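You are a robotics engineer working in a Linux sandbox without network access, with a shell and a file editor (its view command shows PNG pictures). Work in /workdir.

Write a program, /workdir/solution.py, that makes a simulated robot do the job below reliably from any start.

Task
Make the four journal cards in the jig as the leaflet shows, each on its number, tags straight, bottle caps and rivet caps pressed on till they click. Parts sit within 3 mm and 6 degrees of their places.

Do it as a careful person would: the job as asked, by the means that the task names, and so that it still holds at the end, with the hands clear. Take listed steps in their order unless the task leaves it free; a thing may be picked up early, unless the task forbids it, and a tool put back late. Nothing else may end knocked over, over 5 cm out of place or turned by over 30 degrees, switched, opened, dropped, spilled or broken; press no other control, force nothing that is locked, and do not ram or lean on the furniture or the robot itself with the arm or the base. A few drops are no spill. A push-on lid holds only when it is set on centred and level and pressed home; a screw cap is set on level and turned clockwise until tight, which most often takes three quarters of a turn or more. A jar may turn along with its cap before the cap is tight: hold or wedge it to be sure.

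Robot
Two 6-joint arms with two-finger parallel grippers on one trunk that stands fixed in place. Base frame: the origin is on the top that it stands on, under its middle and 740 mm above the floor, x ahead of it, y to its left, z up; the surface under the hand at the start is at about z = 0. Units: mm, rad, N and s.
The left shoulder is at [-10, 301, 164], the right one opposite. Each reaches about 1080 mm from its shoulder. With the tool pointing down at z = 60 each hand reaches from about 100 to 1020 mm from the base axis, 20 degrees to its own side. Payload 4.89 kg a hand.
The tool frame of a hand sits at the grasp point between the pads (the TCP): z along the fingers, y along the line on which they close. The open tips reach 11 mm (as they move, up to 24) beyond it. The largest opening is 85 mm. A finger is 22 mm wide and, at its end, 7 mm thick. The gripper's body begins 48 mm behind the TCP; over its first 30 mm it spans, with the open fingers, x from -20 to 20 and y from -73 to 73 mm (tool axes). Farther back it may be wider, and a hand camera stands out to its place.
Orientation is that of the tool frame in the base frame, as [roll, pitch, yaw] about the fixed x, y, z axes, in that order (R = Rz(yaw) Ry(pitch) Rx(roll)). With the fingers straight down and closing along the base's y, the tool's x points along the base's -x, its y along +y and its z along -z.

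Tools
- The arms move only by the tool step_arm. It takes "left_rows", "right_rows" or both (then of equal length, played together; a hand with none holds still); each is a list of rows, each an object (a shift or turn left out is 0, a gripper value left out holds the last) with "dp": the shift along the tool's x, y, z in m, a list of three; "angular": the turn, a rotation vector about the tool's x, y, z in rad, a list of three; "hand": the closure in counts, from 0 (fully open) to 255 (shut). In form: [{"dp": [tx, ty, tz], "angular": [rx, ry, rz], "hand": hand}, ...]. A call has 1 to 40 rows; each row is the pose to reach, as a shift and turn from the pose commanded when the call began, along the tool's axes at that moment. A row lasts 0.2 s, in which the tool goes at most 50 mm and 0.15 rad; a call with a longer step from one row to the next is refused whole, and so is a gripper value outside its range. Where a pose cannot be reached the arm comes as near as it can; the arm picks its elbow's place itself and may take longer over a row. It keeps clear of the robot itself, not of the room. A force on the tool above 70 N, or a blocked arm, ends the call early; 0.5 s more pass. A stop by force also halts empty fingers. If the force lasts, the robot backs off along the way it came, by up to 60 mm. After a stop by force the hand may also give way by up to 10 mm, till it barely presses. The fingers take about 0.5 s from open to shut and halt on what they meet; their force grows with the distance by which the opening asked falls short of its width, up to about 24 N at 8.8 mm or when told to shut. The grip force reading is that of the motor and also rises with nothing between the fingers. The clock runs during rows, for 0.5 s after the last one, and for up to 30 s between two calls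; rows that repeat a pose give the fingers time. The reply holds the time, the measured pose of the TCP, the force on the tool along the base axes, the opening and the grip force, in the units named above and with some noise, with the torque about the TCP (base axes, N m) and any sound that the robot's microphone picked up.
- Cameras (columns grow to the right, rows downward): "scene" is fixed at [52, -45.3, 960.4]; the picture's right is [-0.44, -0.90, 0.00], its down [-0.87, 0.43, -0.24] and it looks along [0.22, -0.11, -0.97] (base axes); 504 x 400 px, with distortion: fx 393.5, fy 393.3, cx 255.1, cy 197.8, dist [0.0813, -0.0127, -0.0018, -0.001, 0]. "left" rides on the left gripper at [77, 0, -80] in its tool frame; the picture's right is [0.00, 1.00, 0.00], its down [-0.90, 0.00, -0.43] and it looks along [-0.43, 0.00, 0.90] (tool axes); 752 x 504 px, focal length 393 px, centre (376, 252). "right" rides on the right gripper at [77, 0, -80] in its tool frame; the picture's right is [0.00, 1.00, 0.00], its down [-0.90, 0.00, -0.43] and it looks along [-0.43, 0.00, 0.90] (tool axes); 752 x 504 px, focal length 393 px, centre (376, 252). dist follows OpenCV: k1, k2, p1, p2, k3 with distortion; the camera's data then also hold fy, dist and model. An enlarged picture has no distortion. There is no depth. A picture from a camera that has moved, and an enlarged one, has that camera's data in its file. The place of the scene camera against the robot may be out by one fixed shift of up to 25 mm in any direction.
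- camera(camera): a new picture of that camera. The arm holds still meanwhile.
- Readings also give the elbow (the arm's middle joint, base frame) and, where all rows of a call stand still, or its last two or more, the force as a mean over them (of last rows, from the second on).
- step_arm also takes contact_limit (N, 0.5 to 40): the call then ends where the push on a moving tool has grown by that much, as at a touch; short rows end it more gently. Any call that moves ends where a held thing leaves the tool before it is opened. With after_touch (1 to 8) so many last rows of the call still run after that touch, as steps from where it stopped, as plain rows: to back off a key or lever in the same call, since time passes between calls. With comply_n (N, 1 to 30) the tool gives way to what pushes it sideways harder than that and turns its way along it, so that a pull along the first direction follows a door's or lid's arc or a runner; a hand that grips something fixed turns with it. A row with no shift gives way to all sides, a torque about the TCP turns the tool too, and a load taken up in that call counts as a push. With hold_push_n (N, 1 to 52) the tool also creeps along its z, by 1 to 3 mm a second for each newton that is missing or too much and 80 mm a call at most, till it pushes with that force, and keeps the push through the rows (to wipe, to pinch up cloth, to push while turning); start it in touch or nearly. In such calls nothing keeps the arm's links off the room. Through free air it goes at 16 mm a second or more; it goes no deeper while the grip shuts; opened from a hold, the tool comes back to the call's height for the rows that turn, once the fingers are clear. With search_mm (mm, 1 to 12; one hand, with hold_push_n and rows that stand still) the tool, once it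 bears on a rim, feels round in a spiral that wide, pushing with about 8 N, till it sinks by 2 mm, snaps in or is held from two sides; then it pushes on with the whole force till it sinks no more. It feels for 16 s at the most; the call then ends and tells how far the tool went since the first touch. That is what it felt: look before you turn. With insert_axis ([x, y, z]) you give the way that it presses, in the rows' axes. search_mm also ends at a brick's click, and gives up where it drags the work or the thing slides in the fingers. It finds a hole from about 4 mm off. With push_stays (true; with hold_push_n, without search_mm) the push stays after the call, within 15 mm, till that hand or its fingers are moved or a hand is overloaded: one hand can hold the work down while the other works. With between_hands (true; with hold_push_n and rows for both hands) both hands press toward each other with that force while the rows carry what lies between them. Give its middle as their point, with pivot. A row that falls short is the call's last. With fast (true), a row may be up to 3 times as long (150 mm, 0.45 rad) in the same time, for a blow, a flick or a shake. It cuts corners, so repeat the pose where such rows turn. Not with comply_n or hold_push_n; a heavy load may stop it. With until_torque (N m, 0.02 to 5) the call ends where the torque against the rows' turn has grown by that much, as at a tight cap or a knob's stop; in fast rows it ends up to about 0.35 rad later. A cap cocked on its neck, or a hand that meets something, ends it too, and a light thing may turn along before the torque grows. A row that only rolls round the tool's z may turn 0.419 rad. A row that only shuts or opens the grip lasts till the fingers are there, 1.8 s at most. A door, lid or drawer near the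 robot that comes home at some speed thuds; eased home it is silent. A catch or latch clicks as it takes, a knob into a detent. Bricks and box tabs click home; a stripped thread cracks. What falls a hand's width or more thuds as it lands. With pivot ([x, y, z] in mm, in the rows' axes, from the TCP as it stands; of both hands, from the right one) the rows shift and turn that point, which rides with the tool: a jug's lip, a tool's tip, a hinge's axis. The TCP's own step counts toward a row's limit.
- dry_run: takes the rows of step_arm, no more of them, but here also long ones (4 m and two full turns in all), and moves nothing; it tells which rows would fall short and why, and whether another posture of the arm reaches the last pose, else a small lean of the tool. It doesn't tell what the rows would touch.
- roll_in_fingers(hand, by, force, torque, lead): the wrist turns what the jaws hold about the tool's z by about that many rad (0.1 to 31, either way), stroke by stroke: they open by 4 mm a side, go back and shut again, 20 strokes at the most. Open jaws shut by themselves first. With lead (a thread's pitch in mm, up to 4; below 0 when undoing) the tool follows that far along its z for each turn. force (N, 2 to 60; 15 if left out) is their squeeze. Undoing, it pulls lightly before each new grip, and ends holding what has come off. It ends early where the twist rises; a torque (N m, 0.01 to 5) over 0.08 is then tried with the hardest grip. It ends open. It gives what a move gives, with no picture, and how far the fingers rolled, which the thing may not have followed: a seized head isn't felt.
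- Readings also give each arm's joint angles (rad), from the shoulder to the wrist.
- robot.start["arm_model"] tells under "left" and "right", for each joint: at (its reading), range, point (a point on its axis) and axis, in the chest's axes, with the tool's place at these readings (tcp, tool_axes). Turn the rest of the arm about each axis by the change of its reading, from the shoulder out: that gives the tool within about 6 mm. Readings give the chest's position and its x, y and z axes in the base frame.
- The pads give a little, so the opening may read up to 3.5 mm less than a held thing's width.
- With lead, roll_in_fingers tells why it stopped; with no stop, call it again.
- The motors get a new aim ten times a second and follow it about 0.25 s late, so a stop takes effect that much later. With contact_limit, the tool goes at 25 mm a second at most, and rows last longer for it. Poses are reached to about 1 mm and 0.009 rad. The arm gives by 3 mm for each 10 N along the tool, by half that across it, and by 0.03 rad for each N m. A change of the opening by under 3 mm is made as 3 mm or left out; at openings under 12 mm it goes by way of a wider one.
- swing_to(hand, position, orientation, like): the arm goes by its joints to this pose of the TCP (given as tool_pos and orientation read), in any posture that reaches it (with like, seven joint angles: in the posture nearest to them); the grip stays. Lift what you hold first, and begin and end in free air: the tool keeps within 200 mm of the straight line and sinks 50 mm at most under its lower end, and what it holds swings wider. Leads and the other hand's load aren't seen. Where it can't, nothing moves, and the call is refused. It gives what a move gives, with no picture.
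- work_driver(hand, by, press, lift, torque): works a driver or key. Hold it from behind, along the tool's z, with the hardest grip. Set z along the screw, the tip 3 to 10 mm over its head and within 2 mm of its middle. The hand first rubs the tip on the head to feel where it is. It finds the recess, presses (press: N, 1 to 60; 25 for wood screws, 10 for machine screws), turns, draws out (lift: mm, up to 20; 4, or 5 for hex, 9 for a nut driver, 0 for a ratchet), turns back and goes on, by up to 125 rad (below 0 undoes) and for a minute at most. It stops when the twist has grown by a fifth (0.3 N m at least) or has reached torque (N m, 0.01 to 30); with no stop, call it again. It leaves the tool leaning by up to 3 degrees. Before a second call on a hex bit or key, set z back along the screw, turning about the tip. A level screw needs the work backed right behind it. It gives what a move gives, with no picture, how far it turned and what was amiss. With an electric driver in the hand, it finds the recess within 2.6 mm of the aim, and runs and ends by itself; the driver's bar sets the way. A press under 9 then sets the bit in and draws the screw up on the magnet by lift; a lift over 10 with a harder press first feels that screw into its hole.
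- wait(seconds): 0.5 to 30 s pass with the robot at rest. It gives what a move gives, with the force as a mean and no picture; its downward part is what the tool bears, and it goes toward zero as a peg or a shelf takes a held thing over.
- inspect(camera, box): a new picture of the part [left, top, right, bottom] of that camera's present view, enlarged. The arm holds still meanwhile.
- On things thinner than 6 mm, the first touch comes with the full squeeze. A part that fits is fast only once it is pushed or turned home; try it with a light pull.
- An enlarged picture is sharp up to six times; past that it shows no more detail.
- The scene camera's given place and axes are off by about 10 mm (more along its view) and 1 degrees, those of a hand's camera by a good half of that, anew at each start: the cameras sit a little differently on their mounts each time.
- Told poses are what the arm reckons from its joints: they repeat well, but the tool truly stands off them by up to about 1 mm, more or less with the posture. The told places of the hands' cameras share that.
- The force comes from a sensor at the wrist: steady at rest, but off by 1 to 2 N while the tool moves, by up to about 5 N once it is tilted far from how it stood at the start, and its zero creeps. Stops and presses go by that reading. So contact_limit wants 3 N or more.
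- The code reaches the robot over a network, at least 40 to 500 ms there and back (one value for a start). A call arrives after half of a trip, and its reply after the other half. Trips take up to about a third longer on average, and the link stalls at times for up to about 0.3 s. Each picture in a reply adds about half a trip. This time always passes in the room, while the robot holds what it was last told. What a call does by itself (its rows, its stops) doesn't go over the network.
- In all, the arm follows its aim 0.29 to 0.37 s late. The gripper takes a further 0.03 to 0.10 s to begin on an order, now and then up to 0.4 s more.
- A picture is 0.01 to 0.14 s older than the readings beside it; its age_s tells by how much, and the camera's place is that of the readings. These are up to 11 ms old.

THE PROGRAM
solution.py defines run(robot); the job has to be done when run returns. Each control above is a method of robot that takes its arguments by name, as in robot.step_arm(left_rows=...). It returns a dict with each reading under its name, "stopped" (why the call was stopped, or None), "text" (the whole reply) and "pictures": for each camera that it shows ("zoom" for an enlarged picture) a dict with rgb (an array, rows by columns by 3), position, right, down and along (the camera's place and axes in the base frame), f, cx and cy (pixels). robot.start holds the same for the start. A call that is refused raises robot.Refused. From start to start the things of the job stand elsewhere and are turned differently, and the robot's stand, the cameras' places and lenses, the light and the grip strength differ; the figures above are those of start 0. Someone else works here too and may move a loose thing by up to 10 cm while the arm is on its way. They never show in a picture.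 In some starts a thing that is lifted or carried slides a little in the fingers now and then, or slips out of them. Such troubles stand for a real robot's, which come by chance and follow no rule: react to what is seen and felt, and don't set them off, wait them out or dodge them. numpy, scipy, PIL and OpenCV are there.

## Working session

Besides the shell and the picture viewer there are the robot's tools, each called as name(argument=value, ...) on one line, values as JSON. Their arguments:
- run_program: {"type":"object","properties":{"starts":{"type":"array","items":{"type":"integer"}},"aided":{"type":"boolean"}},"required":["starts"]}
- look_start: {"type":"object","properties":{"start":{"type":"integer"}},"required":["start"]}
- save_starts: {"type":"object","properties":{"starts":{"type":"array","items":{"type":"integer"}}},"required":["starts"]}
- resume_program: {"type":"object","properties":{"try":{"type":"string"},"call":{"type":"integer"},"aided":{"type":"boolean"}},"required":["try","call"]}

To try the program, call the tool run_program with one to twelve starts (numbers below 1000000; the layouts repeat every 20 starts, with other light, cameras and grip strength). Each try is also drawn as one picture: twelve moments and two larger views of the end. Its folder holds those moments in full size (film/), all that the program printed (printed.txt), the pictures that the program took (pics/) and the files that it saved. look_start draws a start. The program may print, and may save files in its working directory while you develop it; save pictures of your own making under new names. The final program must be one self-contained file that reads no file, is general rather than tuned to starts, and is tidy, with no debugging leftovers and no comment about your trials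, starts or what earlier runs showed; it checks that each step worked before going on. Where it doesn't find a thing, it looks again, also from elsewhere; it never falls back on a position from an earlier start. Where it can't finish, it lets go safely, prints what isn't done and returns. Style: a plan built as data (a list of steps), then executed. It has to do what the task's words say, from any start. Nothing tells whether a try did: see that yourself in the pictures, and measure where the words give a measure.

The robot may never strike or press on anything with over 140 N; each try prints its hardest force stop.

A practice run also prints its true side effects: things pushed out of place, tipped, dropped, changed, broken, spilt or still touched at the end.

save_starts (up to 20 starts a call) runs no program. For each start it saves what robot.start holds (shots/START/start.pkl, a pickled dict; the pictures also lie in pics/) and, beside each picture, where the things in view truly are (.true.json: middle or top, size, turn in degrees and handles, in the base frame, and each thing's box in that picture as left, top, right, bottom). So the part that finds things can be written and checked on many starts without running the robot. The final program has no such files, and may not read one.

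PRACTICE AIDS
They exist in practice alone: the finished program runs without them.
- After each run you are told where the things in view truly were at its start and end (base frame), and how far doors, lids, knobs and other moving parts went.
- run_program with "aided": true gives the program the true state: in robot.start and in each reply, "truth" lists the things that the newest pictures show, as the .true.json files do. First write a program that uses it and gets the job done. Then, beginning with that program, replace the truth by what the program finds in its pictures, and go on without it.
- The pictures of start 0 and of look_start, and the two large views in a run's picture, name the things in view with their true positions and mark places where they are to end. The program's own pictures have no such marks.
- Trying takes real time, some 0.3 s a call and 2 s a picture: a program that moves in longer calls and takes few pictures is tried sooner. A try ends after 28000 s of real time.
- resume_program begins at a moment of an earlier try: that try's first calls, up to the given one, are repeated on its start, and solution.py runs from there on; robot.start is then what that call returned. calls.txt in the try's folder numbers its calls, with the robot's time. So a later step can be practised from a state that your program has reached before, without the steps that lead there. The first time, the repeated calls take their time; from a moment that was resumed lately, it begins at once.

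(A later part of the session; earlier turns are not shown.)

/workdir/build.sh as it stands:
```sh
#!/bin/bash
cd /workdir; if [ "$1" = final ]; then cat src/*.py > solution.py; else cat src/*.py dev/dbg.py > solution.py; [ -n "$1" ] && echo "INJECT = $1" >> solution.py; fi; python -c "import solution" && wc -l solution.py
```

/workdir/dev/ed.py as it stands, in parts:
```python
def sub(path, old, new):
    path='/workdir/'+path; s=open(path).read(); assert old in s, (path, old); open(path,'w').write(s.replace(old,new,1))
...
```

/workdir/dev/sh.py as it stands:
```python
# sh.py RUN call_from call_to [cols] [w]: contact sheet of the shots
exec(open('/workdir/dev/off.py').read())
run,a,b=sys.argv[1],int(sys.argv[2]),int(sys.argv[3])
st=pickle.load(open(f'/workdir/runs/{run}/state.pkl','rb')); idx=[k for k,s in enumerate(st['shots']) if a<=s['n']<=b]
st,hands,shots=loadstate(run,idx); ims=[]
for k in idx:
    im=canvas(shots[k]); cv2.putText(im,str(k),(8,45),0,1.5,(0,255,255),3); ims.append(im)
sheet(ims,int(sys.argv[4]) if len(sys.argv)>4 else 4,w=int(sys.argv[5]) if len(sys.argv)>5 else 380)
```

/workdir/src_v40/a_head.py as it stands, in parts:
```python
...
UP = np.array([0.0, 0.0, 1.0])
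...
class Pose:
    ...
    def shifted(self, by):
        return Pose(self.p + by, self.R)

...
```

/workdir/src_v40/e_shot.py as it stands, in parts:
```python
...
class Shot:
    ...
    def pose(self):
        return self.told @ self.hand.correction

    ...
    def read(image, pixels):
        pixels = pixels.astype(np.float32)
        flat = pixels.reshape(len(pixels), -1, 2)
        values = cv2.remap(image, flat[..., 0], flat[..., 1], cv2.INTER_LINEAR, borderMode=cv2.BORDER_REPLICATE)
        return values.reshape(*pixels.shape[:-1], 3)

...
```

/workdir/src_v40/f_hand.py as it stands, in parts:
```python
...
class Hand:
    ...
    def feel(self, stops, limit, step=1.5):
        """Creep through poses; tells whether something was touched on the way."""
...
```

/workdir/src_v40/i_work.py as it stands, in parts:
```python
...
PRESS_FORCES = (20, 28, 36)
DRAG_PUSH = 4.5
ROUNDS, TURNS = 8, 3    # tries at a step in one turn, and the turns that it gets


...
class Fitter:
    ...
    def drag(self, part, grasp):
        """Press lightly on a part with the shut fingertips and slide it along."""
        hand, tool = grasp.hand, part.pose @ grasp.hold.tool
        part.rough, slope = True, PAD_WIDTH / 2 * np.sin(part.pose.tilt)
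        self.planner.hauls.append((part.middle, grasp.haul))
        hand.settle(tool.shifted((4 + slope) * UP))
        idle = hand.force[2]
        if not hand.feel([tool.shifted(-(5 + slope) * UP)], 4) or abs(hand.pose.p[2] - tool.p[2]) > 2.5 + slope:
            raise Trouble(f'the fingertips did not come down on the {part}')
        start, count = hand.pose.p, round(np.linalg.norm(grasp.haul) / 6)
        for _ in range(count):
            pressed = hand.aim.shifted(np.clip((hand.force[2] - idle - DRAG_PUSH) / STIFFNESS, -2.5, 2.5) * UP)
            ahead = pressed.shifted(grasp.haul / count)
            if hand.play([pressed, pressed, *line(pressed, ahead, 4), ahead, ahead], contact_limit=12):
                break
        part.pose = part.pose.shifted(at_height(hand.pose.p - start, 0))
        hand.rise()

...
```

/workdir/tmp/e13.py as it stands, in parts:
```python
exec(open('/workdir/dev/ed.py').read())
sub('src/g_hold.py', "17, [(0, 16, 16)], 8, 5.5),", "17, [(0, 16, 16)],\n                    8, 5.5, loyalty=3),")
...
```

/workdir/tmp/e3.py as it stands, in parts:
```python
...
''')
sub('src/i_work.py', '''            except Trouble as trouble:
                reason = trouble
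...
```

```bash
cd /workdir && grep -n "== rivet cap on card 9" runs/041_start235/log.txt | head -2; awk '/== rivet cap on card 9/{f=1} f' runs/041_start235/log.txt | cut -c1-260 | head -40; cat dev/dbg.py
```

```text
205:[553 1085s] == rivet cap on card 9 
247:[655 1444s] == rivet cap on card 9 
[553 1085s] == rivet cap on card 9 
[557 1097s]   locate True rivet cap [ 611.1  -434.99   -0.  ] yaw -0.4 tilt 0.0 was [ 609.98 -434.66    4.  ] shares [0.79, 0.79, 0.47] 52 shots [136, 137] 
[557 1097s]   choose left cost 5.3 lean 50 cam up yaw -109 depth 14.9 at -13 open 0  HAUL [-96.59 -25.88   0.  ] [ 611.1  -434.99   -0.  ] cpu 15.1
[562 1121s]   locate True rivet cap [ 608.96 -435.36   -0.  ] yaw -0.4 tilt 0.0 was [ 611.1  -434.99   -0.  ] shares [0.91, 0.91, 0.64] 52 shots [138, 139] 
[564 1127s]   feel 4 False settled [ 0.31 -0.22 -0.33] 1 end [ 0.11 -0.32  2.07] z 28.2 F [1.3 1.3 4.3]
[564 1127s] !! TROUBLE Trouble the fingertips did not come down on the rivet cap | gap 0.0 at [ 596.2 -434.2   28.2]
[569 1139s]   locate True rivet cap [ 609.74 -434.66   -0.  ] yaw -0.4 tilt 0.0 was [ 608.96 -435.36   -0.  ] shares [0.81, 0.8, 0.47] 52 shots [140, 141] 
[569 1139s]   choose left cost 11.0 lean 50 cam up yaw -103 depth 15.0 at -13 open 0  HAUL [-96.59 -25.88   0.  ] [ 609.74 -434.66   -0.  ] cpu 15.4
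[573 1163s]   locate True rivet cap [ 609.21 -435.45   -0.  ] yaw -0.4 tilt 0.0 was [ 609.74 -434.66   -0.  ] shares [0.92, 0.92, 0.65] 52 shots [142, 143] 
[579 1175s]   feel 4 False settled [-0.49 -0.07  0.31] 5 end [-0.29 -0.27  1.81] z 29.5 F [1.3 1.3 3.6]
[579 1175s] !! TROUBLE Trouble the fingertips did not come down on the rivet cap | gap 0.0 at [ 595.9 -437.4   29.5]
[584 1186s]   locate True rivet cap [ 609.84 -434.48   -0.  ] yaw -0.4 tilt 0.0 was [ 609.21 -435.45   -0.  ] shares [0.75, 0.75, 0.51] 52 shots [144, 145] 
[584 1186s]   choose left cost 14.8 lean 55 cam up yaw -97 depth 15.4 at -15 open 0  HAUL [-14.14  14.14   0.  ] [ 609.84 -434.48   -0.  ] cpu 14.8
[588 1210s]   locate True rivet cap [ 608.88 -435.72   -0.  ] yaw -0.4 tilt 0.0 was [ 609.84 -434.48   -0.  ] shares [0.93, 0.93, 0.62] 52 shots [146, 147] 
[590 1216s]   feel 4 False settled [0.13 0.1  0.12] 1 end [0.03 0.1  1.92] z 28.1 F [1.  0.8 3.3]
[590 1216s] !! TROUBLE Trouble the fingertips did not come down on the rivet cap | gap 0.0 at [ 593.8 -440.4   28.1]
[595 1228s]   locate True rivet cap [ 609.58 -434.42   -0.  ] yaw -0.4 tilt 0.0 was [ 608.88 -435.72   -0.  ] shares [0.79, 0.78, 0.44] 52 shots [148, 149] 
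[595 1228s]   choose left cost 14.7 lean 53 cam up yaw -103 depth 15.2 at -15 open 0  HAUL [ -5.18 -19.32   0.  ] [ 609.58 -434.42   -0.  ] cpu 14.9
[599 1251s]   locate True rivet cap [ 608.97 -435.56   -0.  ] yaw -0.4 tilt 0.0 was [ 609.58 -434.42   -0.  ] shares [0.94, 0.94, 0.65] 52 shots [150, 151] 
[605 1263s]   feel 4 False settled [-0.4   0.31  0.08] 5 end [-0.1  -0.09  1.88] z 28.4 F [1.5 1.2 3.7]
[605 1263s] !! TROUBLE Trouble the fingertips did not come down on the rivet cap | gap 0.0 at [ 593.6 -436.5   28.4]
[610 1276s]   locate True rivet cap [ 609.7  -434.72   -0.  ] yaw -0.4 tilt 0.0 was [ 608.97 -435.56   -0.  ] shares [0.83, 0.83, 0.44] 52 shots [152, 153] 
[610 1276s]   choose left cost 15.3 lean 53 cam up yaw -100 depth 15.2 at -17 open 0  HAUL [17.32 10.    0.  ] [ 609.7  -434.72   -0.  ] cpu 15.0
[614 1300s]   locate True rivet cap [ 608.78 -435.68   -0.  ] yaw -0.4 tilt 0.0 was [ 609.7  -434.72   -0.  ] shares [0.92, 0.92, 0.58] 52 shots [154, 155] 
[616 1306s]   feel 4 False settled [ 0.1  -0.15 -0.52] 1 end [ 0.2  -0.15  1.68] z 27.9 F [1.4 1.1 4.2]
[616 1306s] !! TROUBLE Trouble the fingertips did not come down on the rivet cap | gap 0.0 at [ 592.  -439.7   27.9]
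[621 1318s]   locate True rivet cap [ 609.75 -434.65   -0.  ] yaw -0.4 tilt 0.0 was [ 608.78 -435.68   -0.  ] shares [0.8, 0.8, 0.5] 52 shots [156, 157] 
[621 1318s]   choose left cost 15.3 lean 55 cam down yaw -107 depth 15.7 at -16 open 0  HAUL [ 14.14 -14.14   0.  ] [ 609.75 -434.65   -0.  ] cpu 15.6
[625 1342s]   locate True rivet cap [ 608.62 -435.88   -0.  ] yaw -0.4 tilt 0.0 was [ 609.75 -434.65   -0.  ] shares [0.91, 0.91, 0.52] 52 shots [158, 159] 
[628 1349s]   feel 4 False settled [-0.04 -0.1  -0.31] 2 end [-0.04 -0.4   1.49] z 25.9 F [1.5 0.9 3.9]
[628 1349s] !! TROUBLE Trouble the fingertips did not come down on the rivet cap | gap 0.0 at [ 592.5 -430.3   25.9]
[633 1361s]   locate True rivet cap [ 609.72 -434.63   -0.  ] yaw -0.4 tilt 0.0 was [ 608.62 -435.88   -0.  ] shares [0.83, 0.83, 0.45] 52 shots [160, 161] 
[633 1361s]   choose left cost 17.1 lean 49 cam up yaw -99 depth 14.8 at -12 open 0  HAUL [-96.59 -25.88   0.  ] [ 609.72 -434.63   -0.  ] cpu 16.6
[637 1386s]   locate True rivet cap [ 609.32 -435.71   -0.  ] yaw -0.4 tilt 0.0 was [ 609.72 -434.63   -0.  ] shares [0.71, 0.71, 0.71] 52 shots [162, 163] 
[643 1398s]   feel 4 False settled [-0.43 -0.2  -0.65] 5 end [-0.33 -0.3   1.65] z 30.2 F [1.7 1.1 3.8]
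[643 1398s] !! TROUBLE Trouble the fingertips did not come down on the rivet cap | gap 0.0 at [ 597.  -437.7   30.2]
[648 1410s]   locate True rivet cap [ 609.59 -434.56   -0.  ] yaw -0.4 tilt 0.0 was [ 609.32 -435.71   -0.  ] shares [0.75, 0.73, 0.46] 52 shots [164, 165] 
[648 1410s]   choose left cost 20.8 lean 51 cam up yaw -99 depth 15.0 at -14 open 0  HAUL [-14.14  14.14   0.  ] [ 609.59 -434.56   -0.  ] cpu 16.5
[652 1434s]   locate True rivet cap [ 608.98 -435.84   -0.  ] yaw -0.4 tilt 0.0 was [ 609.59 -434.56   -0.  ] shares [0.89, 0.89, 0.62] 52 shots [166, 167] 
[654 1441s]   feel 4 False settled [-0.11 -0.19 -0.62] 1 end [-0.31  0.01  1.88] z 28.7 F [1.3 0.9 4.2]

import pickle, time, traceback, sys
_run = run
INJECT = {}; BUDGET = (1900, 3000)
def run(robot):
    np.set_printoptions(precision=2, suppress=True, linewidth=200)
    log = open('log.txt', 'w'); G = globals(); state = dict(n=0, t=0, cell=None, truth=None); shots = []; known = {}
    def say(*a): print(f"[{state['n']} {state['t']:.0f}s]", *a, file=log, flush=True)
    def fmt(P): return f'{P.p} yaw {P.yaw/DEG:.1f} tilt {np.arccos(np.clip(P.R[2, 2], -1, 1))/DEG:.1f}'
    def tfmt(t): return f"{t['name']} {t['centre']} yaw {t['yaw']} tilt {t.get('tilt')}"
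    def truth_near(p, name=''):
        ts = [t for t in state['truth'] or [] if 'centre' in t and name.split()[0] in t['name']]
        return ' TRUE ' + tfmt(min(ts, key=lambda t: np.linalg.norm(t['centre'] - p))) if ts else ''
    class Spy:
        start, Refused = robot.start, robot.Refused
        def step_arm(s, **k):
            if state['n'] > BUDGET[0] or time.time() - t > BUDGET[1]: raise SystemError('budget')
            h = state['cell'].active; key = f'{h.side}_rows'
            if state.get('fuse') is not None and h.load and key in k and 'contact_limit' not in k:
                if state['fuse'] < len(k[key]):
                    rows = k[key][:state['fuse'] + 1]; way = HANDLING[h.load.kind]; state['fuse'] = None
                    rows[max(0, len(rows) - 2)]['hand'] = int(255 * (1 - (h.hold.width + 5) / OPEN))
                    robot.step_arm(**{key: rows}); state['n'] += 2
                    r = robot.step_arm(**{key: [dict(hand=int(255 * (1 - (h.hold.width - way.squeeze) / OPEN)))] * 2})
                    say('   INJECTED drop of', h.load, 'at', r[f'{h.side}_tool_pos'], r.get('heard', '')); state['fresh'] = h.load.kind.name
                    return {**r, 'stopped': 'injected'}
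                state['fuse'] -= len(k[key])
            r = robot.step_arm(**k); state['n'] += 1; state['t'] = r['time_s']
            if r['stopped'] and 'as much as was asked' not in r['stopped']: say('   STOP', r['stopped'][:200])
            if r.get('heard'): say('   heard', r['heard'])
            for l in r['text'].split('\n'):
                if 'out of reach' in l: say('   ', l[:220])
            return r
        def inspect(s, **k):
            state['n'] += 1; r = robot.inspect(**k); state['truth'] = r.get('truth')
            if state.get('fresh'):
                p = state['cell'].active.pose.p
                for x in state['truth'] or []:
                    if state['fresh'].split()[0] in x['name'] and 'centre' in x and x['centre'] != known.get(tuple(x['centre'])): say('   LANDED', tfmt(x), x['foot_top_z'])
                state['fresh'] = None
            for x in state['truth'] or []:
                if 'centre' in x: known[tuple(x['centre'])] = x['centre']
            return r
        def __getattr__(s, name):
            def call(**k):
                state['n'] += 1; return getattr(robot, name)(**k)
            return call
    def wrapm(owner, name, after=None, before=None):
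        if owner is not None and not hasattr(owner, name): return
        old = G[name] if owner is None else getattr(owner, name)
        def new(*a, **k):
            b = before(*a, **k) if before else None
            r = old(*a, **k)
            if after: after(r, b, *a, **k)
            return r
        G.__setitem__(name, new) if owner is None else setattr(owner, name, new)
    def init(s, *a):
        Exception.__init__(s, *a); h = state['cell'].active; say('!! TROUBLE', type(s).__name__, *a, '| gap', h.gap, 'at', h.pose.p); state['troubles'] = state.get('troubles', 0) + 1
    Trouble.__init__ = init
    def keep(s, b, h, *a):
        s.index = len(shots)
        shots.append(dict(rgb=None, told=(s.told.p, s.told.R), f=s.focal, middle=s.middle, side=h.side, gap=h.gap, tool=(h.pose.p, h.pose.R),
                          load=h.load and (h.load.kind.name, h.carried.p, h.carried.R), n=state['n'], truth=state['truth']))
    wrapm(Hand, 'shoot', keep)
    fits = []
    def onfit(r, b, t, sh, slack, *a):
        state['fit'] = r; fits.append((t.kind.name, [s.index for s in sh], slack, t.pose.p, t.pose.R, r, sys._getframe(2).f_code.co_name))
    wrapm(None, 'fit', onfit)
    def dump(name):
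        c = state['cell']
        pickle.dump(dict(shots=shots, fits=fits, cal={h.side: (h.correction.p, h.correction.R, h.white) for h in c.hands}, tiles=c.tiles, ntall=len(c.tall),
                         things=[(t.kind.name, t.pose.p, t.pose.R, t.label) for t in c.loose + list(c.pockets.values()) + list(c.placed.values())],
                         solids=[(s.pose.p, s.pose.R, s.size, s.round) for s in c.tall + c.low]), open(name, 'wb'))
    wrapm(Cell, '__init__', lambda r, b, c, *a: state.update(cell=c))
    wrapm(Cell, 'align', lambda r, b, c, h, j, o: say('align', h.side, h.aligned, h.correction.p, rotvec(h.correction.R)*1000, fmt(j.pose)))
    wrapm(Cell, 'survey', lambda r, b, c: (dump('survey.pkl'), say('survey', [sum(p.kind is k for p in c.loose) for k in HANDLING], [p.pose.p[:2].round().tolist() for p in c.loose if p.kind is RIVET])))
    wrapm(Cell, 'search', lambda r, b, *a, **k: say('  search found', r, fmt(r.pose), truth_near(r.pose.p, r.kind.name), 'shot', len(shots)-1) if r else say('  search failed'))
    wrapm(Cell, 'locate', lambda r, b, c, p, s: say('  locate', r, p, fmt(p.pose), 'was', b.p, 'shares', sorted([round(float(f[5]), 2) for f in fits[b.k:]])[::-1][:3], len(fits) - b.k, 'shots', [x.index for x in s], truth_near(p.pose.p, p.kind.name)),
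          lambda c, p, s: (lambda P: (setattr(P, 'k', len(fits)), P)[1])(Pose(p.pose.p, p.pose.R)))
    wrapm(Fitter, 'perform', lambda r, b, f, s: r and say('== FAILED', s, r), lambda f, s: say('==', s, 'review' * s.review))
    def chosen(g, b, pl, part, seat):
        t = part.pose @ g.hold.tool
        say('  choose', g.hand.side, f"cost {g.cost:.1f} lean {180-t.tilt/DEG:.0f} cam {'up' if t.R[2,0]>0 else 'down'} yaw {t.yaw/DEG:.0f} depth {-tips_below(t, g.hold.width, part.pose.p[2]):.1f} at {g.hold.tool.p[0]:.0f} open {g.hold.opening:.0f}",
            'grounded' * g.hold.grounded, 'direct' if g.goal else f'HAUL {g.haul}' if g.haul is not None else f'RELAY {g.hold.before/DEG:.0f}>{g.hold.after/DEG:.0f}', part.pose.p, f'cpu {time.process_time()-b:.1f}')
    wrapm(Planner, 'choose', chosen, lambda *a: time.process_time())
    wrapm(Planner, 'landing', lambda r, b, pl, h, s: say('  landing', fmt(r @ h.hold.tool.inverse())))
    wrapm(Fitter, 'pinch', lambda r, b, f, h, *a: say('  pinched gap', h.gap))
    wrapm(Fitter, 'drag', lambda r, b, f, p, g: say('  dragged', g.haul, 'to', p.pose.p))
    wrapm(Cell, 'pin_down', lambda r, b, c, t, s: say('  base', t, fmt(t.pose), 'moved', t.pose.p - b.p, 'share', round(float(r), 2), 'shots', [x.index for x in s]), lambda c, t, s: t.pose)
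    wrapm(Cell, 'find_back_wall', lambda r, b, c: say('back wall', c.tall[len(MAST)+2].pose.p[0] - c.tall[len(MAST)+2].size[0]/2, 'side', c.tall[len(MAST)].pose @ [-200, 0, 0], 'leaflet', c.tall[len(MAST)+1].pose @ [-LEAFLET_LENGTH/2, 0, 10], 'shot', len(shots)-1))
    def gauged(r, b, f, h, shot):
        say('  gauge d_tool', h.pose.R.T @ (h.carried.p - b.p), 'rot', h.pose.R.T @ rotvec(h.carried.R @ b.R.T)/DEG, 'shares', [round(float(x[5]), 2) for x in fits[b.k:]], 'shot', shot.index, 'carried', fmt(h.carried), truth_near(h.carried.p, h.load.kind.name))
    wrapm(Fitter, 'gauge', gauged, lambda f, h, s: (lambda P: (setattr(P, 'k', len(fits)), P)[1])(h.carried))
    wrapm(Hand, 'settle', lambda r, b, h, t, *a: state.update(settled=(h.pose.p - t.p, state['n'] - b)), lambda *a: state['n'])
    wrapm(Hand, 'feel', lambda r, b, h, t, lim, *a: say('  feel', lim, r, 'settled', *state['settled'], 'end', h.pose.p - t[-1].p, 'z', h.pose.p[2], 'F', h.force))
    wrapm(Fitter, 'seated', lambda r, b, f, s, p, *a: np.linalg.norm(f.seat(s).p - p.pose.p) < 25 and say('  seated', r, fmt(f.seat(s).inverse() @ p.pose), 'share', round(float(state['fit']), 2), 'shot', len(shots)-1, truth_near(p.pose.p, p.kind.name)))
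    dice, done = np.random.default_rng(), set()
    def arm(r, b, f, part, grasp):
        key = state['step'].key; state['fuse'] = None
        if key not in done and dice.random() < INJECT.get(part.kind.name, 0): state['fuse'] = int(dice.integers(0, 20))
        done.add(key)
    wrapm(Fitter, 'take', arm); wrapm(Fitter, 'advance', None, lambda f, s: state.update(step=s, fuse=None))
    t = time.time()
    try:
        _run(Spy())
        if 'truth' in robot.start:
            c = state['cell']; c.viewpoints = []; mid = np.mean([p.pose.p for p in c.pockets.values()], axis=0)
            s = c.look(mid, np.array([90, 110]), 330); c.park(c.active)
            for x in state['truth']:
                if 'centre' in x and np.abs(x['centre'] - mid)[:2].max() < 125: say('END', tfmt(x), x['foot_top_z'])
    except SystemError: say('BUDGET EXCEEDED'); print('budget exceeded')
    except Exception: say(traceback.format_exc()); raise
    finally:
        dump('state.pkl')
        print('troubles', state.get('troubles', 0), 'real', round(time.time()-t))
```

```bash
cd /workdir && for f in runs/03[4-9]_*/log.txt runs/041_*/log.txt; do awk -v f=$(basename $(dirname $f)) '/choose.*HAUL/{c=$0; want=1} /choose/&&!/HAUL/{want=0} want&&/feel/{split(c,a," "); print f, a[4], "lean",a[8], a[10], "|", $0; want=0}' $f; done | grep -v start235 | cut -c1-170 | head -50; echo; grep -h "feel 4 False" runs/041_start23[0-4]/log.txt | head -8; awk '/== rivet cap on card 9/{f=1} f' runs/041_start235/log.txt | grep feel | tail -14; grep align runs/041_start235/log.txt
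```

```text
034_start10 right lean 5 up | [449 914s]   feel 4 True settled [-0.33  0.03 -0.31] 3 end [-0.23 -0.07  5.19] z 39.7 F [-0.2 -0.7  1.2]
034_start10 right lean 17 up | [467 962s]   feel 4 True settled [ 0.88 -0.03  0.01] 5 end [0.98 0.27 4.61] z 40.5 F [-0.5 -1.   1.3]
034_start10 right lean 5 up | [481 1004s]   feel 4 True settled [0.34 0.07 0.13] 1 end [ 0.54 -0.13  5.33] z 39.8 F [-0.1 -1.   1.3]
034_start10 right lean 13 up | [499 1049s]   feel 4 True settled [ 0.07 -0.5   0.59] 5 end [ 0.37 -0.4   4.79] z 39.7 F [ 0.4 -0.9  1.3]
034_start10 right lean 8 down | [517 1102s]   feel 4 True settled [ 0.28  0.07 -0.44] 5 end [ 0.58 -0.03  5.36] z 40.4 F [-0.1 -0.5  0.5]
034_start10 right lean 10 up | [533 1148s]   feel 4 True settled [-0.57  0.02  0.04] 5 end [-0.47  0.12  5.04] z 40.1 F [-0.4 -0.5  1.6]
034_start10 right lean 11 up | [547 1192s]   feel 4 True settled [ 0.14  0.13 -0.14] 1 end [0.04 0.23 5.16] z 40.2 F [-0.5 -0.9  1.5]
034_start13 right lean 6 down | [630 1302s]   feel 4 True settled [-0.32 -0.27 -0.43] 4 end [-0.02 -0.87 15.87] z 37.4 F [-0.6  0.   0.7]
034_start13 right lean 8 down | [644 1351s]   feel 4 True settled [-0.22 -0.19 -0.32] 1 end [ 0.28 -0.99 15.48] z 37.1 F [-0.2  0.   0.7]
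034_start13 right lean 23 up | [658 1400s]   feel 4 True settled [ 0.28  0.11 -0.07] 1 end [-0.12 -0.39  4.33] z 35.8 F [-1.   0.4  0. ]
034_start13 right lean 21 down | [675 1467s]   feel 4 True settled [ 0.38  0.23 -0.09] 4 end [ 0.58 -0.37  4.31] z 36.0 F [-0.7 -1.  -0.3]
034_start13 right lean 25 down | [697 1553s]   feel 4 True settled [ 0.88 -0.17  0.12] 5 end [ 0.68 -0.07  3.72] z 35.6 F [-1.2 -0.5  0.3]
034_start13 right lean 22 up | [715 1608s]   feel 4 True settled [ 0.52 -0.01  0.31] 5 end [ 0.72 -0.21  5.01] z 36.4 F [-0.4 -0.2  0.5]
034_start13 right lean 22 up | [732 1662s]   feel 4 True settled [ 0.22  0.22 -0.13] 4 end [ 0.22 -0.18  4.37] z 35.8 F [-0.7  0.   0.2]
034_start15 right lean 54 up | [638 1366s]   feel 4 True settled [-0.07  0.18 -0.18] 3 end [0.13 0.38 3.12] z 29.5 F [ 2.6 -0.9  1.4]
034_start16 right lean 13 down | [707 1548s]   feel 4 True settled [ 0.05 -0.03 -0.16] 2 end [ 0.05 -0.13  5.64] z 41.3 F [0.7 0.2 1.7]
034_start16 right lean 11 down | [721 1589s]   feel 4 True settled [-0.23  0.29  0.02] 1 end [-0.03  0.39  5.22] z 40.1 F [0.8 0.8 1.9]
034_start16 right lean 11 up | [741 1650s]   feel 4 True settled [ 0.03 -0.08  0.17] 2 end [ 0.23 -0.08  5.17] z 39.6 F [0.7 1.  1. ]
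034_start16 right lean 11 down | [760 1700s]   feel 4 True settled [-0.58  0.03 -0.9 ] 5 end [-0.68  0.23  5.2 ] z 40.5 F [0.5 0.9 1.3]
034_start16 left lean 12 up | [776 1746s]   feel 4 True settled [-0.41 -0.15 -0.09] 1 end [-0.41 -0.15  4.51] z 39.1 F [ 0.3 -0.8  1.3]
034_start16 left lean 13 up | [794 1785s]   feel 4 True settled [0.04 0.47 0.01] 5 end [ 0.34 -0.73  5.21] z 40.6 F [ 0.6 -0.3  1.3]
034_start16 left lean 15 down | [809 1819s]   feel 4 True settled [-0.38  0.08 -0.47] 2 end [-0.38  0.18  4.83] z 40.8 F [ 0.6 -0.1  1. ]
034_start16 left lean 3 down | [824 1858s]   feel 4 True settled [-0.26  0.19 -0.3 ] 2 end [-0.06 -0.11  5.  ] z 39.1 F [0.3 0.  1.4]
034_start16 left lean 13 down | [842 1896s]   feel 4 True settled [ 0.26 -0.14  0.23] 5 end [0.16 0.66 4.83] z 40.5 F [ 0.  -0.1  0.3]
034_start16 left lean 12 up | [855 1927s]   feel 4 True settled [ 0.12 -0.35 -0.74] 1 end [-0.08 -0.45  4.96] z 40.4 F [0.3 0.  1.1]
034_start16 left lean 2 up | [869 1962s]   feel 4 True settled [-0.28  0.07 -0.17] 1 end [ 0.02 -0.33  5.03] z 39.1 F [-0.1  0.1  1.3]
034_start2 left lean 40 up | [715 1532s]   feel 4 True settled [-0.33  0.65 -0.11] 5 end [-0.63  0.15  3.39] z 31.9 F [ 0.5 -1.5  0.3]
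034_start6 left lean 0 up | [451 836s]   feel 4 True settled [ 0.29 -0.03 -0.03] 1 end [ 0.19  0.17 15.17] z 48.2 F [-0.3 -0.1  0.6]
035_start10 right lean 29 down | [596 1468s]   feel 4 True settled [0.36 0.16 0.39] 4 end [0.46 0.26 4.79] z 29.2 F [1.7 0.8 1.6]
035_start10 right lean 33 up | [621 1555s]   feel 4 True settled [ 0.29  0.48 -0.06] 5 end [0.39 0.08 1.04] z 25.9 F [0.9 1.2 0.6]
035_start10 right lean 31 up | [645 1680s]   feel 4 True settled [ 0.51  0.24 -0.6 ] 5 end [ 0.51 -0.06  4.3 ] z 29.2 F [1.1 1.1 1.8]
035_start8 right lean 33 down | [558 1265s]   feel 4 True settled [-0.08  0.32 -0.25] 2 end [-0.18  0.42  4.35] z 29.0 F [-1.4  0.   0.1]
035_start8 right lean 32 down | [585 1351s]   feel 4 True settled [ 0.16 -0.28 -0.47] 3 end [ 0.16 -0.38  3.53] z 28.5 F [-0.6  0.5  0.9]
035_start8 right lean 31 down | [603 1408s]   feel 4 True settled [0.05 0.49 0.06] 5 end [-0.25  0.09  4.56] z 29.0 F [-0.3 -0.6 -0.5]
035_start8 right lean 31 down | [617 1460s]   feel 4 True settled [ 0.05  0.25 -0.12] 1 end [0.05 0.05 3.98] z 29.0 F [-0.3 -0.5 -0.3]
035_start8 right lean 31 up | [631 1517s]   feel 4 True settled [-0.27 -0.05  0.06] 1 end [-0.27 -0.65  4.16] z 29.2 F [-0.6 -0.2 -0.6]
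035_start8 right lean 32 up | [649 1576s]   feel 4 True settled [-0.5  -0.09 -0.03] 5 end [-0.3   0.31  3.77] z 28.8 F [-1.3  0.2  0.5]
035_start8 right lean 28 up | [663 1628s]   feel 4 True settled [-0.16 -0.05 -0.3 ] 1 end [0.14 0.25 4.  ] z 29.0 F [-1.   0.1  0.1]
035_start8 right lean 27 down | [677 1673s]   feel 4 True settled [-0.1  -0.   -0.26] 1 end [0.   0.1  4.14] z 29.1 F [-0.7 -0.1 -0.8]
036_start102 left lean 38 up | [621 1407s]   feel 4 True settled [ 0.17  0.33 -0.27] 3 end [0.37 0.03 3.33] z 32.2 F [ 0.6 -0.7  2.6]
036_start107 left lean 47 up | [537 919s]   feel 4 True settled [-0.77 -0.08  0.4 ] 5 end [-0.17 -0.38  3.6 ] z 30.9 F [-1.2 -0.2  2.5]
036_start115 left lean 53 down | [471 891s]   feel 4 True settled [ 0.03 -0.34  0.25] 2 end [ 0.13 -0.34  2.75] z 28.4 F [ 0.3  1.8 -0.2]
036_start115 left lean 53 up | [527 1027s]   feel 4 True settled [ 0.09 -0.06  0.35] 4 end [ 0.09 -0.06  2.95] z 29.9 F [ 1.6 -0.2  2.3]
036_start119 left lean 11 up | [498 992s]   feel 4 True settled [-0.22 -0.35 -0.16] 3 end [ 0.38 -0.15 15.84] z 46.4 F [ 0.8 -0.1  1.7]
037_start125 left lean 0 down | [484 1163s]   feel 4 True settled [-0.43 -0.22 -0.06] 5 end [-0.53 -0.22  4.58] z 50.1 F [-0.7 -0.6  1.4]
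037_start125 left lean 0 down | [502 1221s]   feel 4 True settled [-0.34 -0.43 -0.03] 5 end [-0.44 -0.13  4.77] z 49.8 F [-0.9 -0.7  1.5]
037_start125 right lean 0 up | [669 2167s]   feel 4 True settled [-0.13 -0.35 -0.53] 1 end [ 0.37  0.15 14.97] z 36.0 F [-0.6  0.   1.5]
037_start126 right lean 8 down | [554 1234s]   feel 4 True settled [0.02 0.33 0.08] 2 end [0.62 0.53 5.48] z 40.5 F [2.1 0.  0.9]
037_start126 right lean 33 up | [583 1382s]   feel 4 True settled [ 0.23 -0.18 -0.26] 2 end [ 0.23  0.02 12.41] z 35.5 F [-1.1  3.1  0. ]
037_start131 right lean 8 down | [517 1132s]   feel 4 True settled [ 0.36 -0.53 -0.28] 5 end [ 0.66 -0.33  4.02] z 47.0 F [ 0.9 -0.8  2.1]

[65 152s]   feel 4 False settled [ 0.14 -0.26 -0.28] 1 end [ 0.44 -0.16  0.12] z 33.3 F [ 0.  -0.3 -0.1]
[85 183s]   feel 4 False settled [-0.3   0.05 -0.18] 1 end [ 0.2   0.35 -0.08] z 33.1 F [ 0.3  0.3 -0.4]
[109 225s]   feel 4 False settled [ 0.25 -0.16  0.32] 2 end [ 0.25 -0.26 -0.08] z 33.1 F [ 0.4 -0.3  0.9]
[130 257s]   feel 4 False settled [-0.16  0.19 -1.03] 1 end [ 0.38 -0.06 -1.02] z 32.1 F [ 0.1 -0.2 -0.4]
[154 299s]   feel 4 False settled [-0.38 -0.18  0.19] 2 end [-0.48 -0.38  0.49] z 37.7 F [ 0.1 -0.4  0. ]
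[171 326s]   feel 4 False settled [ 0.03 -0.02  0.59] 1 end [ 0.33 -0.42 -0.01] z 37.2 F [-0.3 -0.7 -0.5]
[188 352s]   feel 4 False settled [0.31 0.05 0.09] 1 end [-0.18 -0.29  0.06] z 38.3 F [ 0.   0.2 -0.6]
[209 383s]   feel 4 False settled [ 0.13  0.6  -1.01] 5 end [-0.26  0.46 -0.44] z 37.8 F [0.3 0.  0.1]
[692 1578s]   feel 4 False settled [-0.   -0.32 -0.21] 2 end [-0.   -0.62  1.49] z 25.8 F [1.6 0.7 2.9]
[705 1627s]   feel 4 False settled [-0.31  0.18  0.59] 3 end [-0.21  0.28  2.09] z 29.4 F [1.3 1.3 4.2]
[716 1671s]   feel 4 False settled [0.05 0.04 0.3 ] 1 end [0.15 0.34 1.7 ] z 27.9 F [1.6 0.8 4.6]
[727 1716s]   feel 4 False settled [-0.04 -0.16  0.05] 1 end [0.06 0.24 1.95] z 29.4 F [1.2 0.9 4.1]
[741 1764s]   feel 4 False settled [0.03 0.15 0.16] 4 end [ 0.03 -0.15  1.76] z 27.8 F [1.2 0.5 3.5]
[755 1812s]   feel 4 False settled [0.12 0.24 0.28] 4 end [-0.38 -0.36  1.08] z 25.4 F [2.5 0.4 3.1]
[767 1859s]   feel 4 False settled [ 0.21 -0.33 -0.78] 2 end [ 0.01 -0.43  2.02] z 28.7 F [2.  1.2 4.1]
[782 1908s]   feel 4 False settled [-0.59  0.06  0.76] 5 end [-0.59  0.16  1.96] z 28.9 F [1.8 0.7 3.5]
[794 1953s]   feel 4 False settled [ 0.03 -0.21  0.35] 2 end [-0.07 -0.41  1.95] z 27.9 F [1.5 0.7 4.2]
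[809 2003s]   feel 4 False settled [ 0.03  0.71 -0.19] 5 end [-0.07 -0.09  1.51] z 26.4 F [1.7 0.8 3.1]
[823 2052s]   feel 4 False settled [ 0.03 -0.25 -0.23] 4 end [0.23 0.15 1.47] z 25.9 F [1.7 1.  3.7]
[834 2103s]   feel 4 False settled [-0.14 -0.16  0.46] 1 end [-0.04 -0.16  1.96] z 31.6 F [1.5 0.7 3.7]
[849 2154s]   feel 4 False settled [-0.27  0.62  0.03] 5 end [-0.07  0.52  2.13] z 28.5 F [1.6 1.3 3.9]
[864 2205s]   feel 4 False settled [ 0.43  0.04 -0.57] 5 end [ 0.23 -0.06  2.03] z 29.5 F [1.9 0.9 4.2]
[21 47s] align right True [2.29 0.97 3.53] [ 3.4  -2.6   2.43] [ 336.2  -159.66   12.  ] yaw -90.1 tilt 0.0
[36 84s] align left True [  3.41   1.84 -13.05] [ 7.42 -1.28 -0.73] [ 336.2  -159.66   12.  ] yaw -90.1 tilt 0.0
```

```bash
cd /workdir && python dev/sh.py 041_start235 554 575 4 470 && grep -n "rivet" runs/041_start235/log.txt | sed -n 1,3p | cut -c1-200; grep -c . runs/041_start235/calls.txt; sed -n 560,566p runs/041_start235/calls.txt
```

```text
157:[406 773s] == rivet cap on card 8 
158:[410 784s]   locate True rivet cap [ 226.69 -210.97   -0.  ] yaw 0.9 tilt 0.0 was [ 226.88 -210.61    4.  ] shares [0.92, 0.92, 0.57] 52 shots [106, 107] 
160:[417 804s]   locate True rivet cap [ 225.3  -210.75   -0.  ] yaw 0.9 tilt 0.0 was [ 226.69 -210.97   -0.  ] shares [0.92, 0.92, 0.6] 52 shots [108, 109] 
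898
560 1118.8 s inspect
561 1120.8 s step_arm
562 1121.2 s inspect
563 1125.0 s step_arm
564 1127.3 s step_arm
565 1130.1 s step_arm
566 1133.4 s step_arm
```

View /workdir/tmp/a.png

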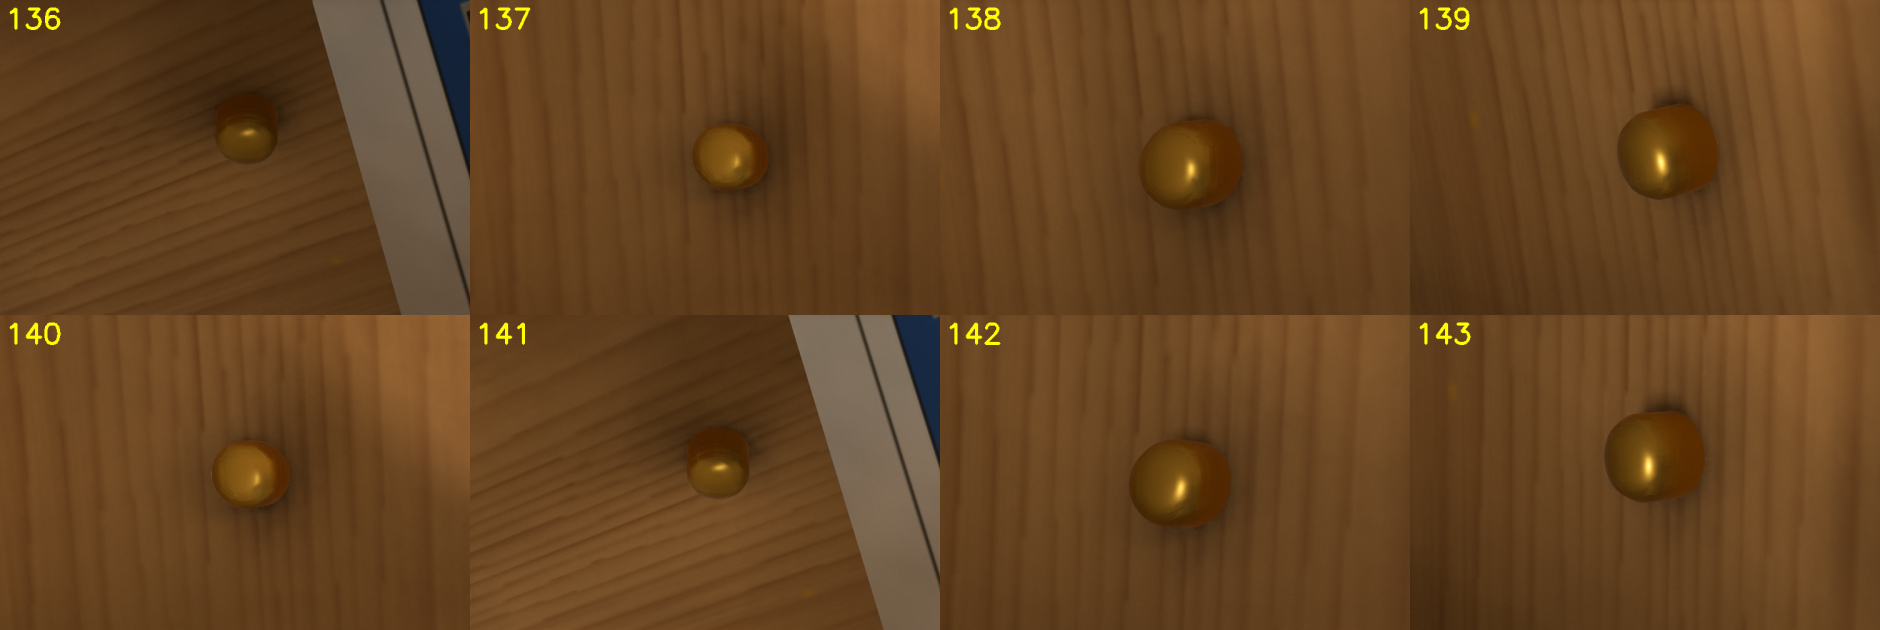

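```bash
cd /workdir && python dev/sum.py 041 260; grep -n -B6 -A8 "no free way" runs/041_start230/log.txt | cut -c1-220; grep -n -B22 -A3 "does not go down" runs/041_start234/log.txt | cut -c1-200
```

```text
041_start212
041_start230
  503-535 rivet cap on card 9: right arm has no free
041_start231
  276-315 bottle cap on card 3: drop
041_start232
  117-160 card 9: drop
041_start233
041_start234
  182-255 daisy on card 5: does not go down into ; relay
041_start235
  494-552 rivet cap on card 3: drag
  553-654 rivet cap on card 9: fingertips did not com; **FAILED rivet cap on card 9 the fingertips did not come down on the 
  655-755 rivet cap on card 9: fingertips did not com; **FAILED rivet cap on card 9 the fingertips did not come down on the 
  756-864 rivet cap on card 9: fingertips did not com; **FAILED rivet cap on card 9 the fingertips did not come down on the 
041_start236
  459-513 rivet cap on card 3: fingers did not close ; is not where it was
041_start237
  419-466 rivet cap on card 8: fingers did not close ; is not where it was
041_start238
  59-99 card 8: drop
  133-169 card 9: drop
  457-505 rivet cap on card 8: fingers did not close ; is not where it was
  573-625 rivet cap on card 9: relay
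041_start239
  415-491 rivet cap on card 8: relay
  530-602 rivet cap on card 3: fingertips did not com; is not where it was; relay
041_start240
190-[496 872s]   seated True [-0.12  0.28  1.9 ] yaw 90.1 tilt 0.0 share 0.95 shot 126 
191-[502 892s]    heard snap
192-[502 892s]   feel 20 True settled [ 0.32 -0.21  0.57] 2 end [ 0.22 -0.81 13.17] z 60.2 F [ 0.3 -0.5  2.8]
193-[503 894s] == rivet cap on card 9 
194-[510 915s]   locate True rivet cap [ 636.12 -728.19   -0.  ] yaw -0.2 tilt 0.0 was [ 636.24 -727.8     4.  ] shares [0.91, 0.91, 0.51] 52 shots [127, 128] 
195-[510 915s]   choose right cost 5.0 lean 0 cam up yaw 150 depth -0.0 at 3 open 21 grounded direct [ 636.12 -728.19   -0.  ] cpu 1.3
196:[512 920s] !! TROUBLE Trouble the right arm has no free way | gap 21.2 at [ 639.5 -729.3  191.9]
197-[512 920s]   choose right cost 5.7 lean 0 cam down yaw 140 depth -0.0 at -3 open 21 grounded direct [ 636.12 -728.19   -0.  ] cpu 1.3
198-[516 929s]   locate True rivet cap [ 636.65 -728.13   -0.  ] yaw -0.2 tilt 0.0 was [ 636.12 -728.19   -0.  ] shares [0.93, 0.93, 0.77] 52 shots [130, 131] 
199-[519 937s]   feel 4 True settled [0.   0.35 0.31] 2 end [-0.3   0.05  3.41] z 23.7 F [-0.1  0.3  0.8]
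200-[521 940s]   pinched gap 12.4
201-[527 953s]   base card 9 [ 289.26 -514.67   20.  ] yaw -89.9 tilt 0.0 moved [ 0.09 -0.17  0.  ] share 1.0 shots [132, 133]
202-[527 953s]   gauge d_tool [-0.09  0.04  0.  ] rot [ 0.   -0.    0.28] shares [0.99, 0.99, 0.99, 0.46, 0.3] shot 133 carried [ 274.53 -525.53   58.1 ] yaw -160.4 tilt 0.1 
203-[529 957s]   feel 4.5 False settled [-0.05 -0.18  0.1 ] 1 end [ 0.05 -0.28  0.2 ] z 52.6 F [-0.1 -0.3  0.2]
204-[532 960s]   seated True [0.17 0.59 1.9 ] yaw -69.4 tilt 0.0 share 0.9 shot 134 
52-[175 335s]   feel 4.5 True settled [-0.27 -0.36  0.23] 5 end [-0.17  0.04  9.43] z 46.7 F [ 0.  -0.5  0.7]
53-[177 337s]   gauge d_tool [-0.19  0.32 -0.  ] rot [-0.   -0.    0.01] shares [0.89, 0.89, 0.89] shot 52 carried [ 382.64 -383.72   66.13] yaw -90.3 tilt 0.6 
54-[179 342s]   feel 4.5 True settled [-0.31 -0.06  0.33] 1 end [-0.01 -0.16  9.03] z 46.3 F [-0.1 -0.7  0.7]
55-[182 345s]   seated True [ 0.32  0.44 -0.  ] yaw 0.4 tilt 0.0 share 0.92 shot 53 
56-[182 345s] == daisy on card 5 
57-[182 345s]   choose right cost -3.4 lean 0 cam up yaw 75 depth -2.6 at 0 open 47  direct [ 452.58 -636.81   17.  ] cpu 0.0
58-[186 350s]   locate True daisy white [ 452.68 -637.21   17.  ] yaw -89.9 tilt 0.0 was [ 452.58 -636.81   17.  ] shares [0.93, 0.89, 0.89] 3 shots [54, 55] 
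59-[189 356s]   feel 4 False settled [ 0.22 -0.29 -0.01] 2 end [ 0.22 -0.09 -0.01] z 37.2 F [ 0.2 -0.4 -0.2]
60-[190 358s]   pinched gap 36.3
61-[195 364s]   base card 5 [ 381.95 -513.83   20.  ] yaw -90.1 tilt 0.0 moved [-0.22  0.17  0.  ] share 1.0 shots [56, 57]
62-[195 364s]   gauge d_tool [ 0.44  0.38 -3.98] rot [-0.67  0.01  0.04] shares [0.44, 0.58, 0.85] shot 57 carried [ 382.87 -493.69   65.78] yaw -90.0 tilt 0.7 
63-[197 368s]   feel 4.5 True settled [ 0.19 -0.36 -0.12] 1 end [-0.11 -0.36  8.78] z 46.5 F [ 0.2 -0.4  0.5]
64-[199 370s]   gauge d_tool [ 0.35 -0.07 -0.  ] rot [-0.   -0.    0.04] shares [0.88, 0.87, 0.88] shot 58 carried [ 381.58 -493.62   65.88] yaw -90.0 tilt 0.7 
65-[201 374s]   feel 4.5 True settled [-0.14 -0.03 -0.42] 1 end [ 0.06 -0.03  8.78] z 46.5 F [-0.1 -0.1  0.5]
66-[203 376s]   gauge d_tool [-0.2  -0.08 -0.  ] rot [-0.   -0.    0.01] shares [0.86, 0.86, 0.86] shot 59 carried [ 381.96 -494.1    65.68] yaw -90.0 tilt 0.7 
67-[207 383s]   feel 4.5 True settled [ 0.37  0.03 -0.02] 3 end [ 0.47 -0.17  8.88] z 46.6 F [ 0.5 -0.8  0.5]
68-[209 385s]   gauge d_tool [0.2  0.14 0.  ] rot [-0.    0.   -0.05] shares [0.87, 0.87, 0.86] shot 60 carried [ 382.84 -493.34   65.78] yaw -90.0 tilt 0.7 
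69-[213 392s]   feel 4.5 True settled [ 0.36 -0.11  0.28] 3 end [0.26 0.09 8.88] z 46.6 F [ 0.1 -0.1  0.3]
70-[215 394s]   gauge d_tool [-0.34 -0.22 -0.  ] rot [ 0.   -0.    0.02] shares [0.86, 0.86, 0.86] shot 61 carried [ 380.84 -493.71   65.88] yaw -90.0 tilt 0.7 
71-[218 399s]   feel 4.5 True settled [-0.34  0.22  0.08] 2 end [-0.04 -0.58  8.68] z 46.4 F [ 0.4 -0.6  0.8]
72-[220 401s]   gauge d_tool [-0.03  0.02  0.  ] rot [ 0. -0.  0.] shares [0.85, 0.85, 0.85] shot 62 carried [ 381.76 -493.44   65.48] yaw -90.0 tilt 0.7 
73-[222 405s]   feel 4.5 True settled [ 0.07  0.09 -0.12] 1 end [0.27 0.09 8.98] z 46.7 F [ 0.2 -0.2  0.7]
74:[224 407s] !! TROUBLE Trouble the daisy white does not go down into its place | gap 36.3 at [ 382.  -495.3   81.9]
75-[224 407s]   landing [ 452.58 -636.81   17.  ] yaw -120.1 tilt 0.0
76-[227 417s]   feel 4.5 True settled [ 0.17  0.11 -0.31] 1 end [ 0.27 -0.09  7.39] z 34.6 F [-0.1 -0.5  0.6]
77-[229 421s] == card 5 review
```

```bash
cd /workdir && python - <<'E'
exec(open('/workdir/dev/ed.py').read())
F='src/i_work.py'
sub(F, '''DRAG_PUSH = 4.5
''', '''DRAG_PUSH = 4.5
EDGE_GIVE = 2.8         # by how much later than their ends the sides of the pads bear on something
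''')
sub(F, '''        idle = hand.force[2]
        if not hand.feel([tool.shifted(-(5 + slope) * UP)], 4) or abs(hand.pose.p[2] - tool.p[2]) > 2.5 + slope:
''', '''        idle, tool = hand.force[2], tool.shifted(-EDGE_GIVE * np.sin(tool.tilt) * UP)
        if not hand.feel([tool.shifted(-(7 + slope) * UP)], 4) or abs(hand.pose.p[2] - tool.p[2]) > 2.5 + slope:
''')
E
./build.sh
```

```text
2200 solution.py
```

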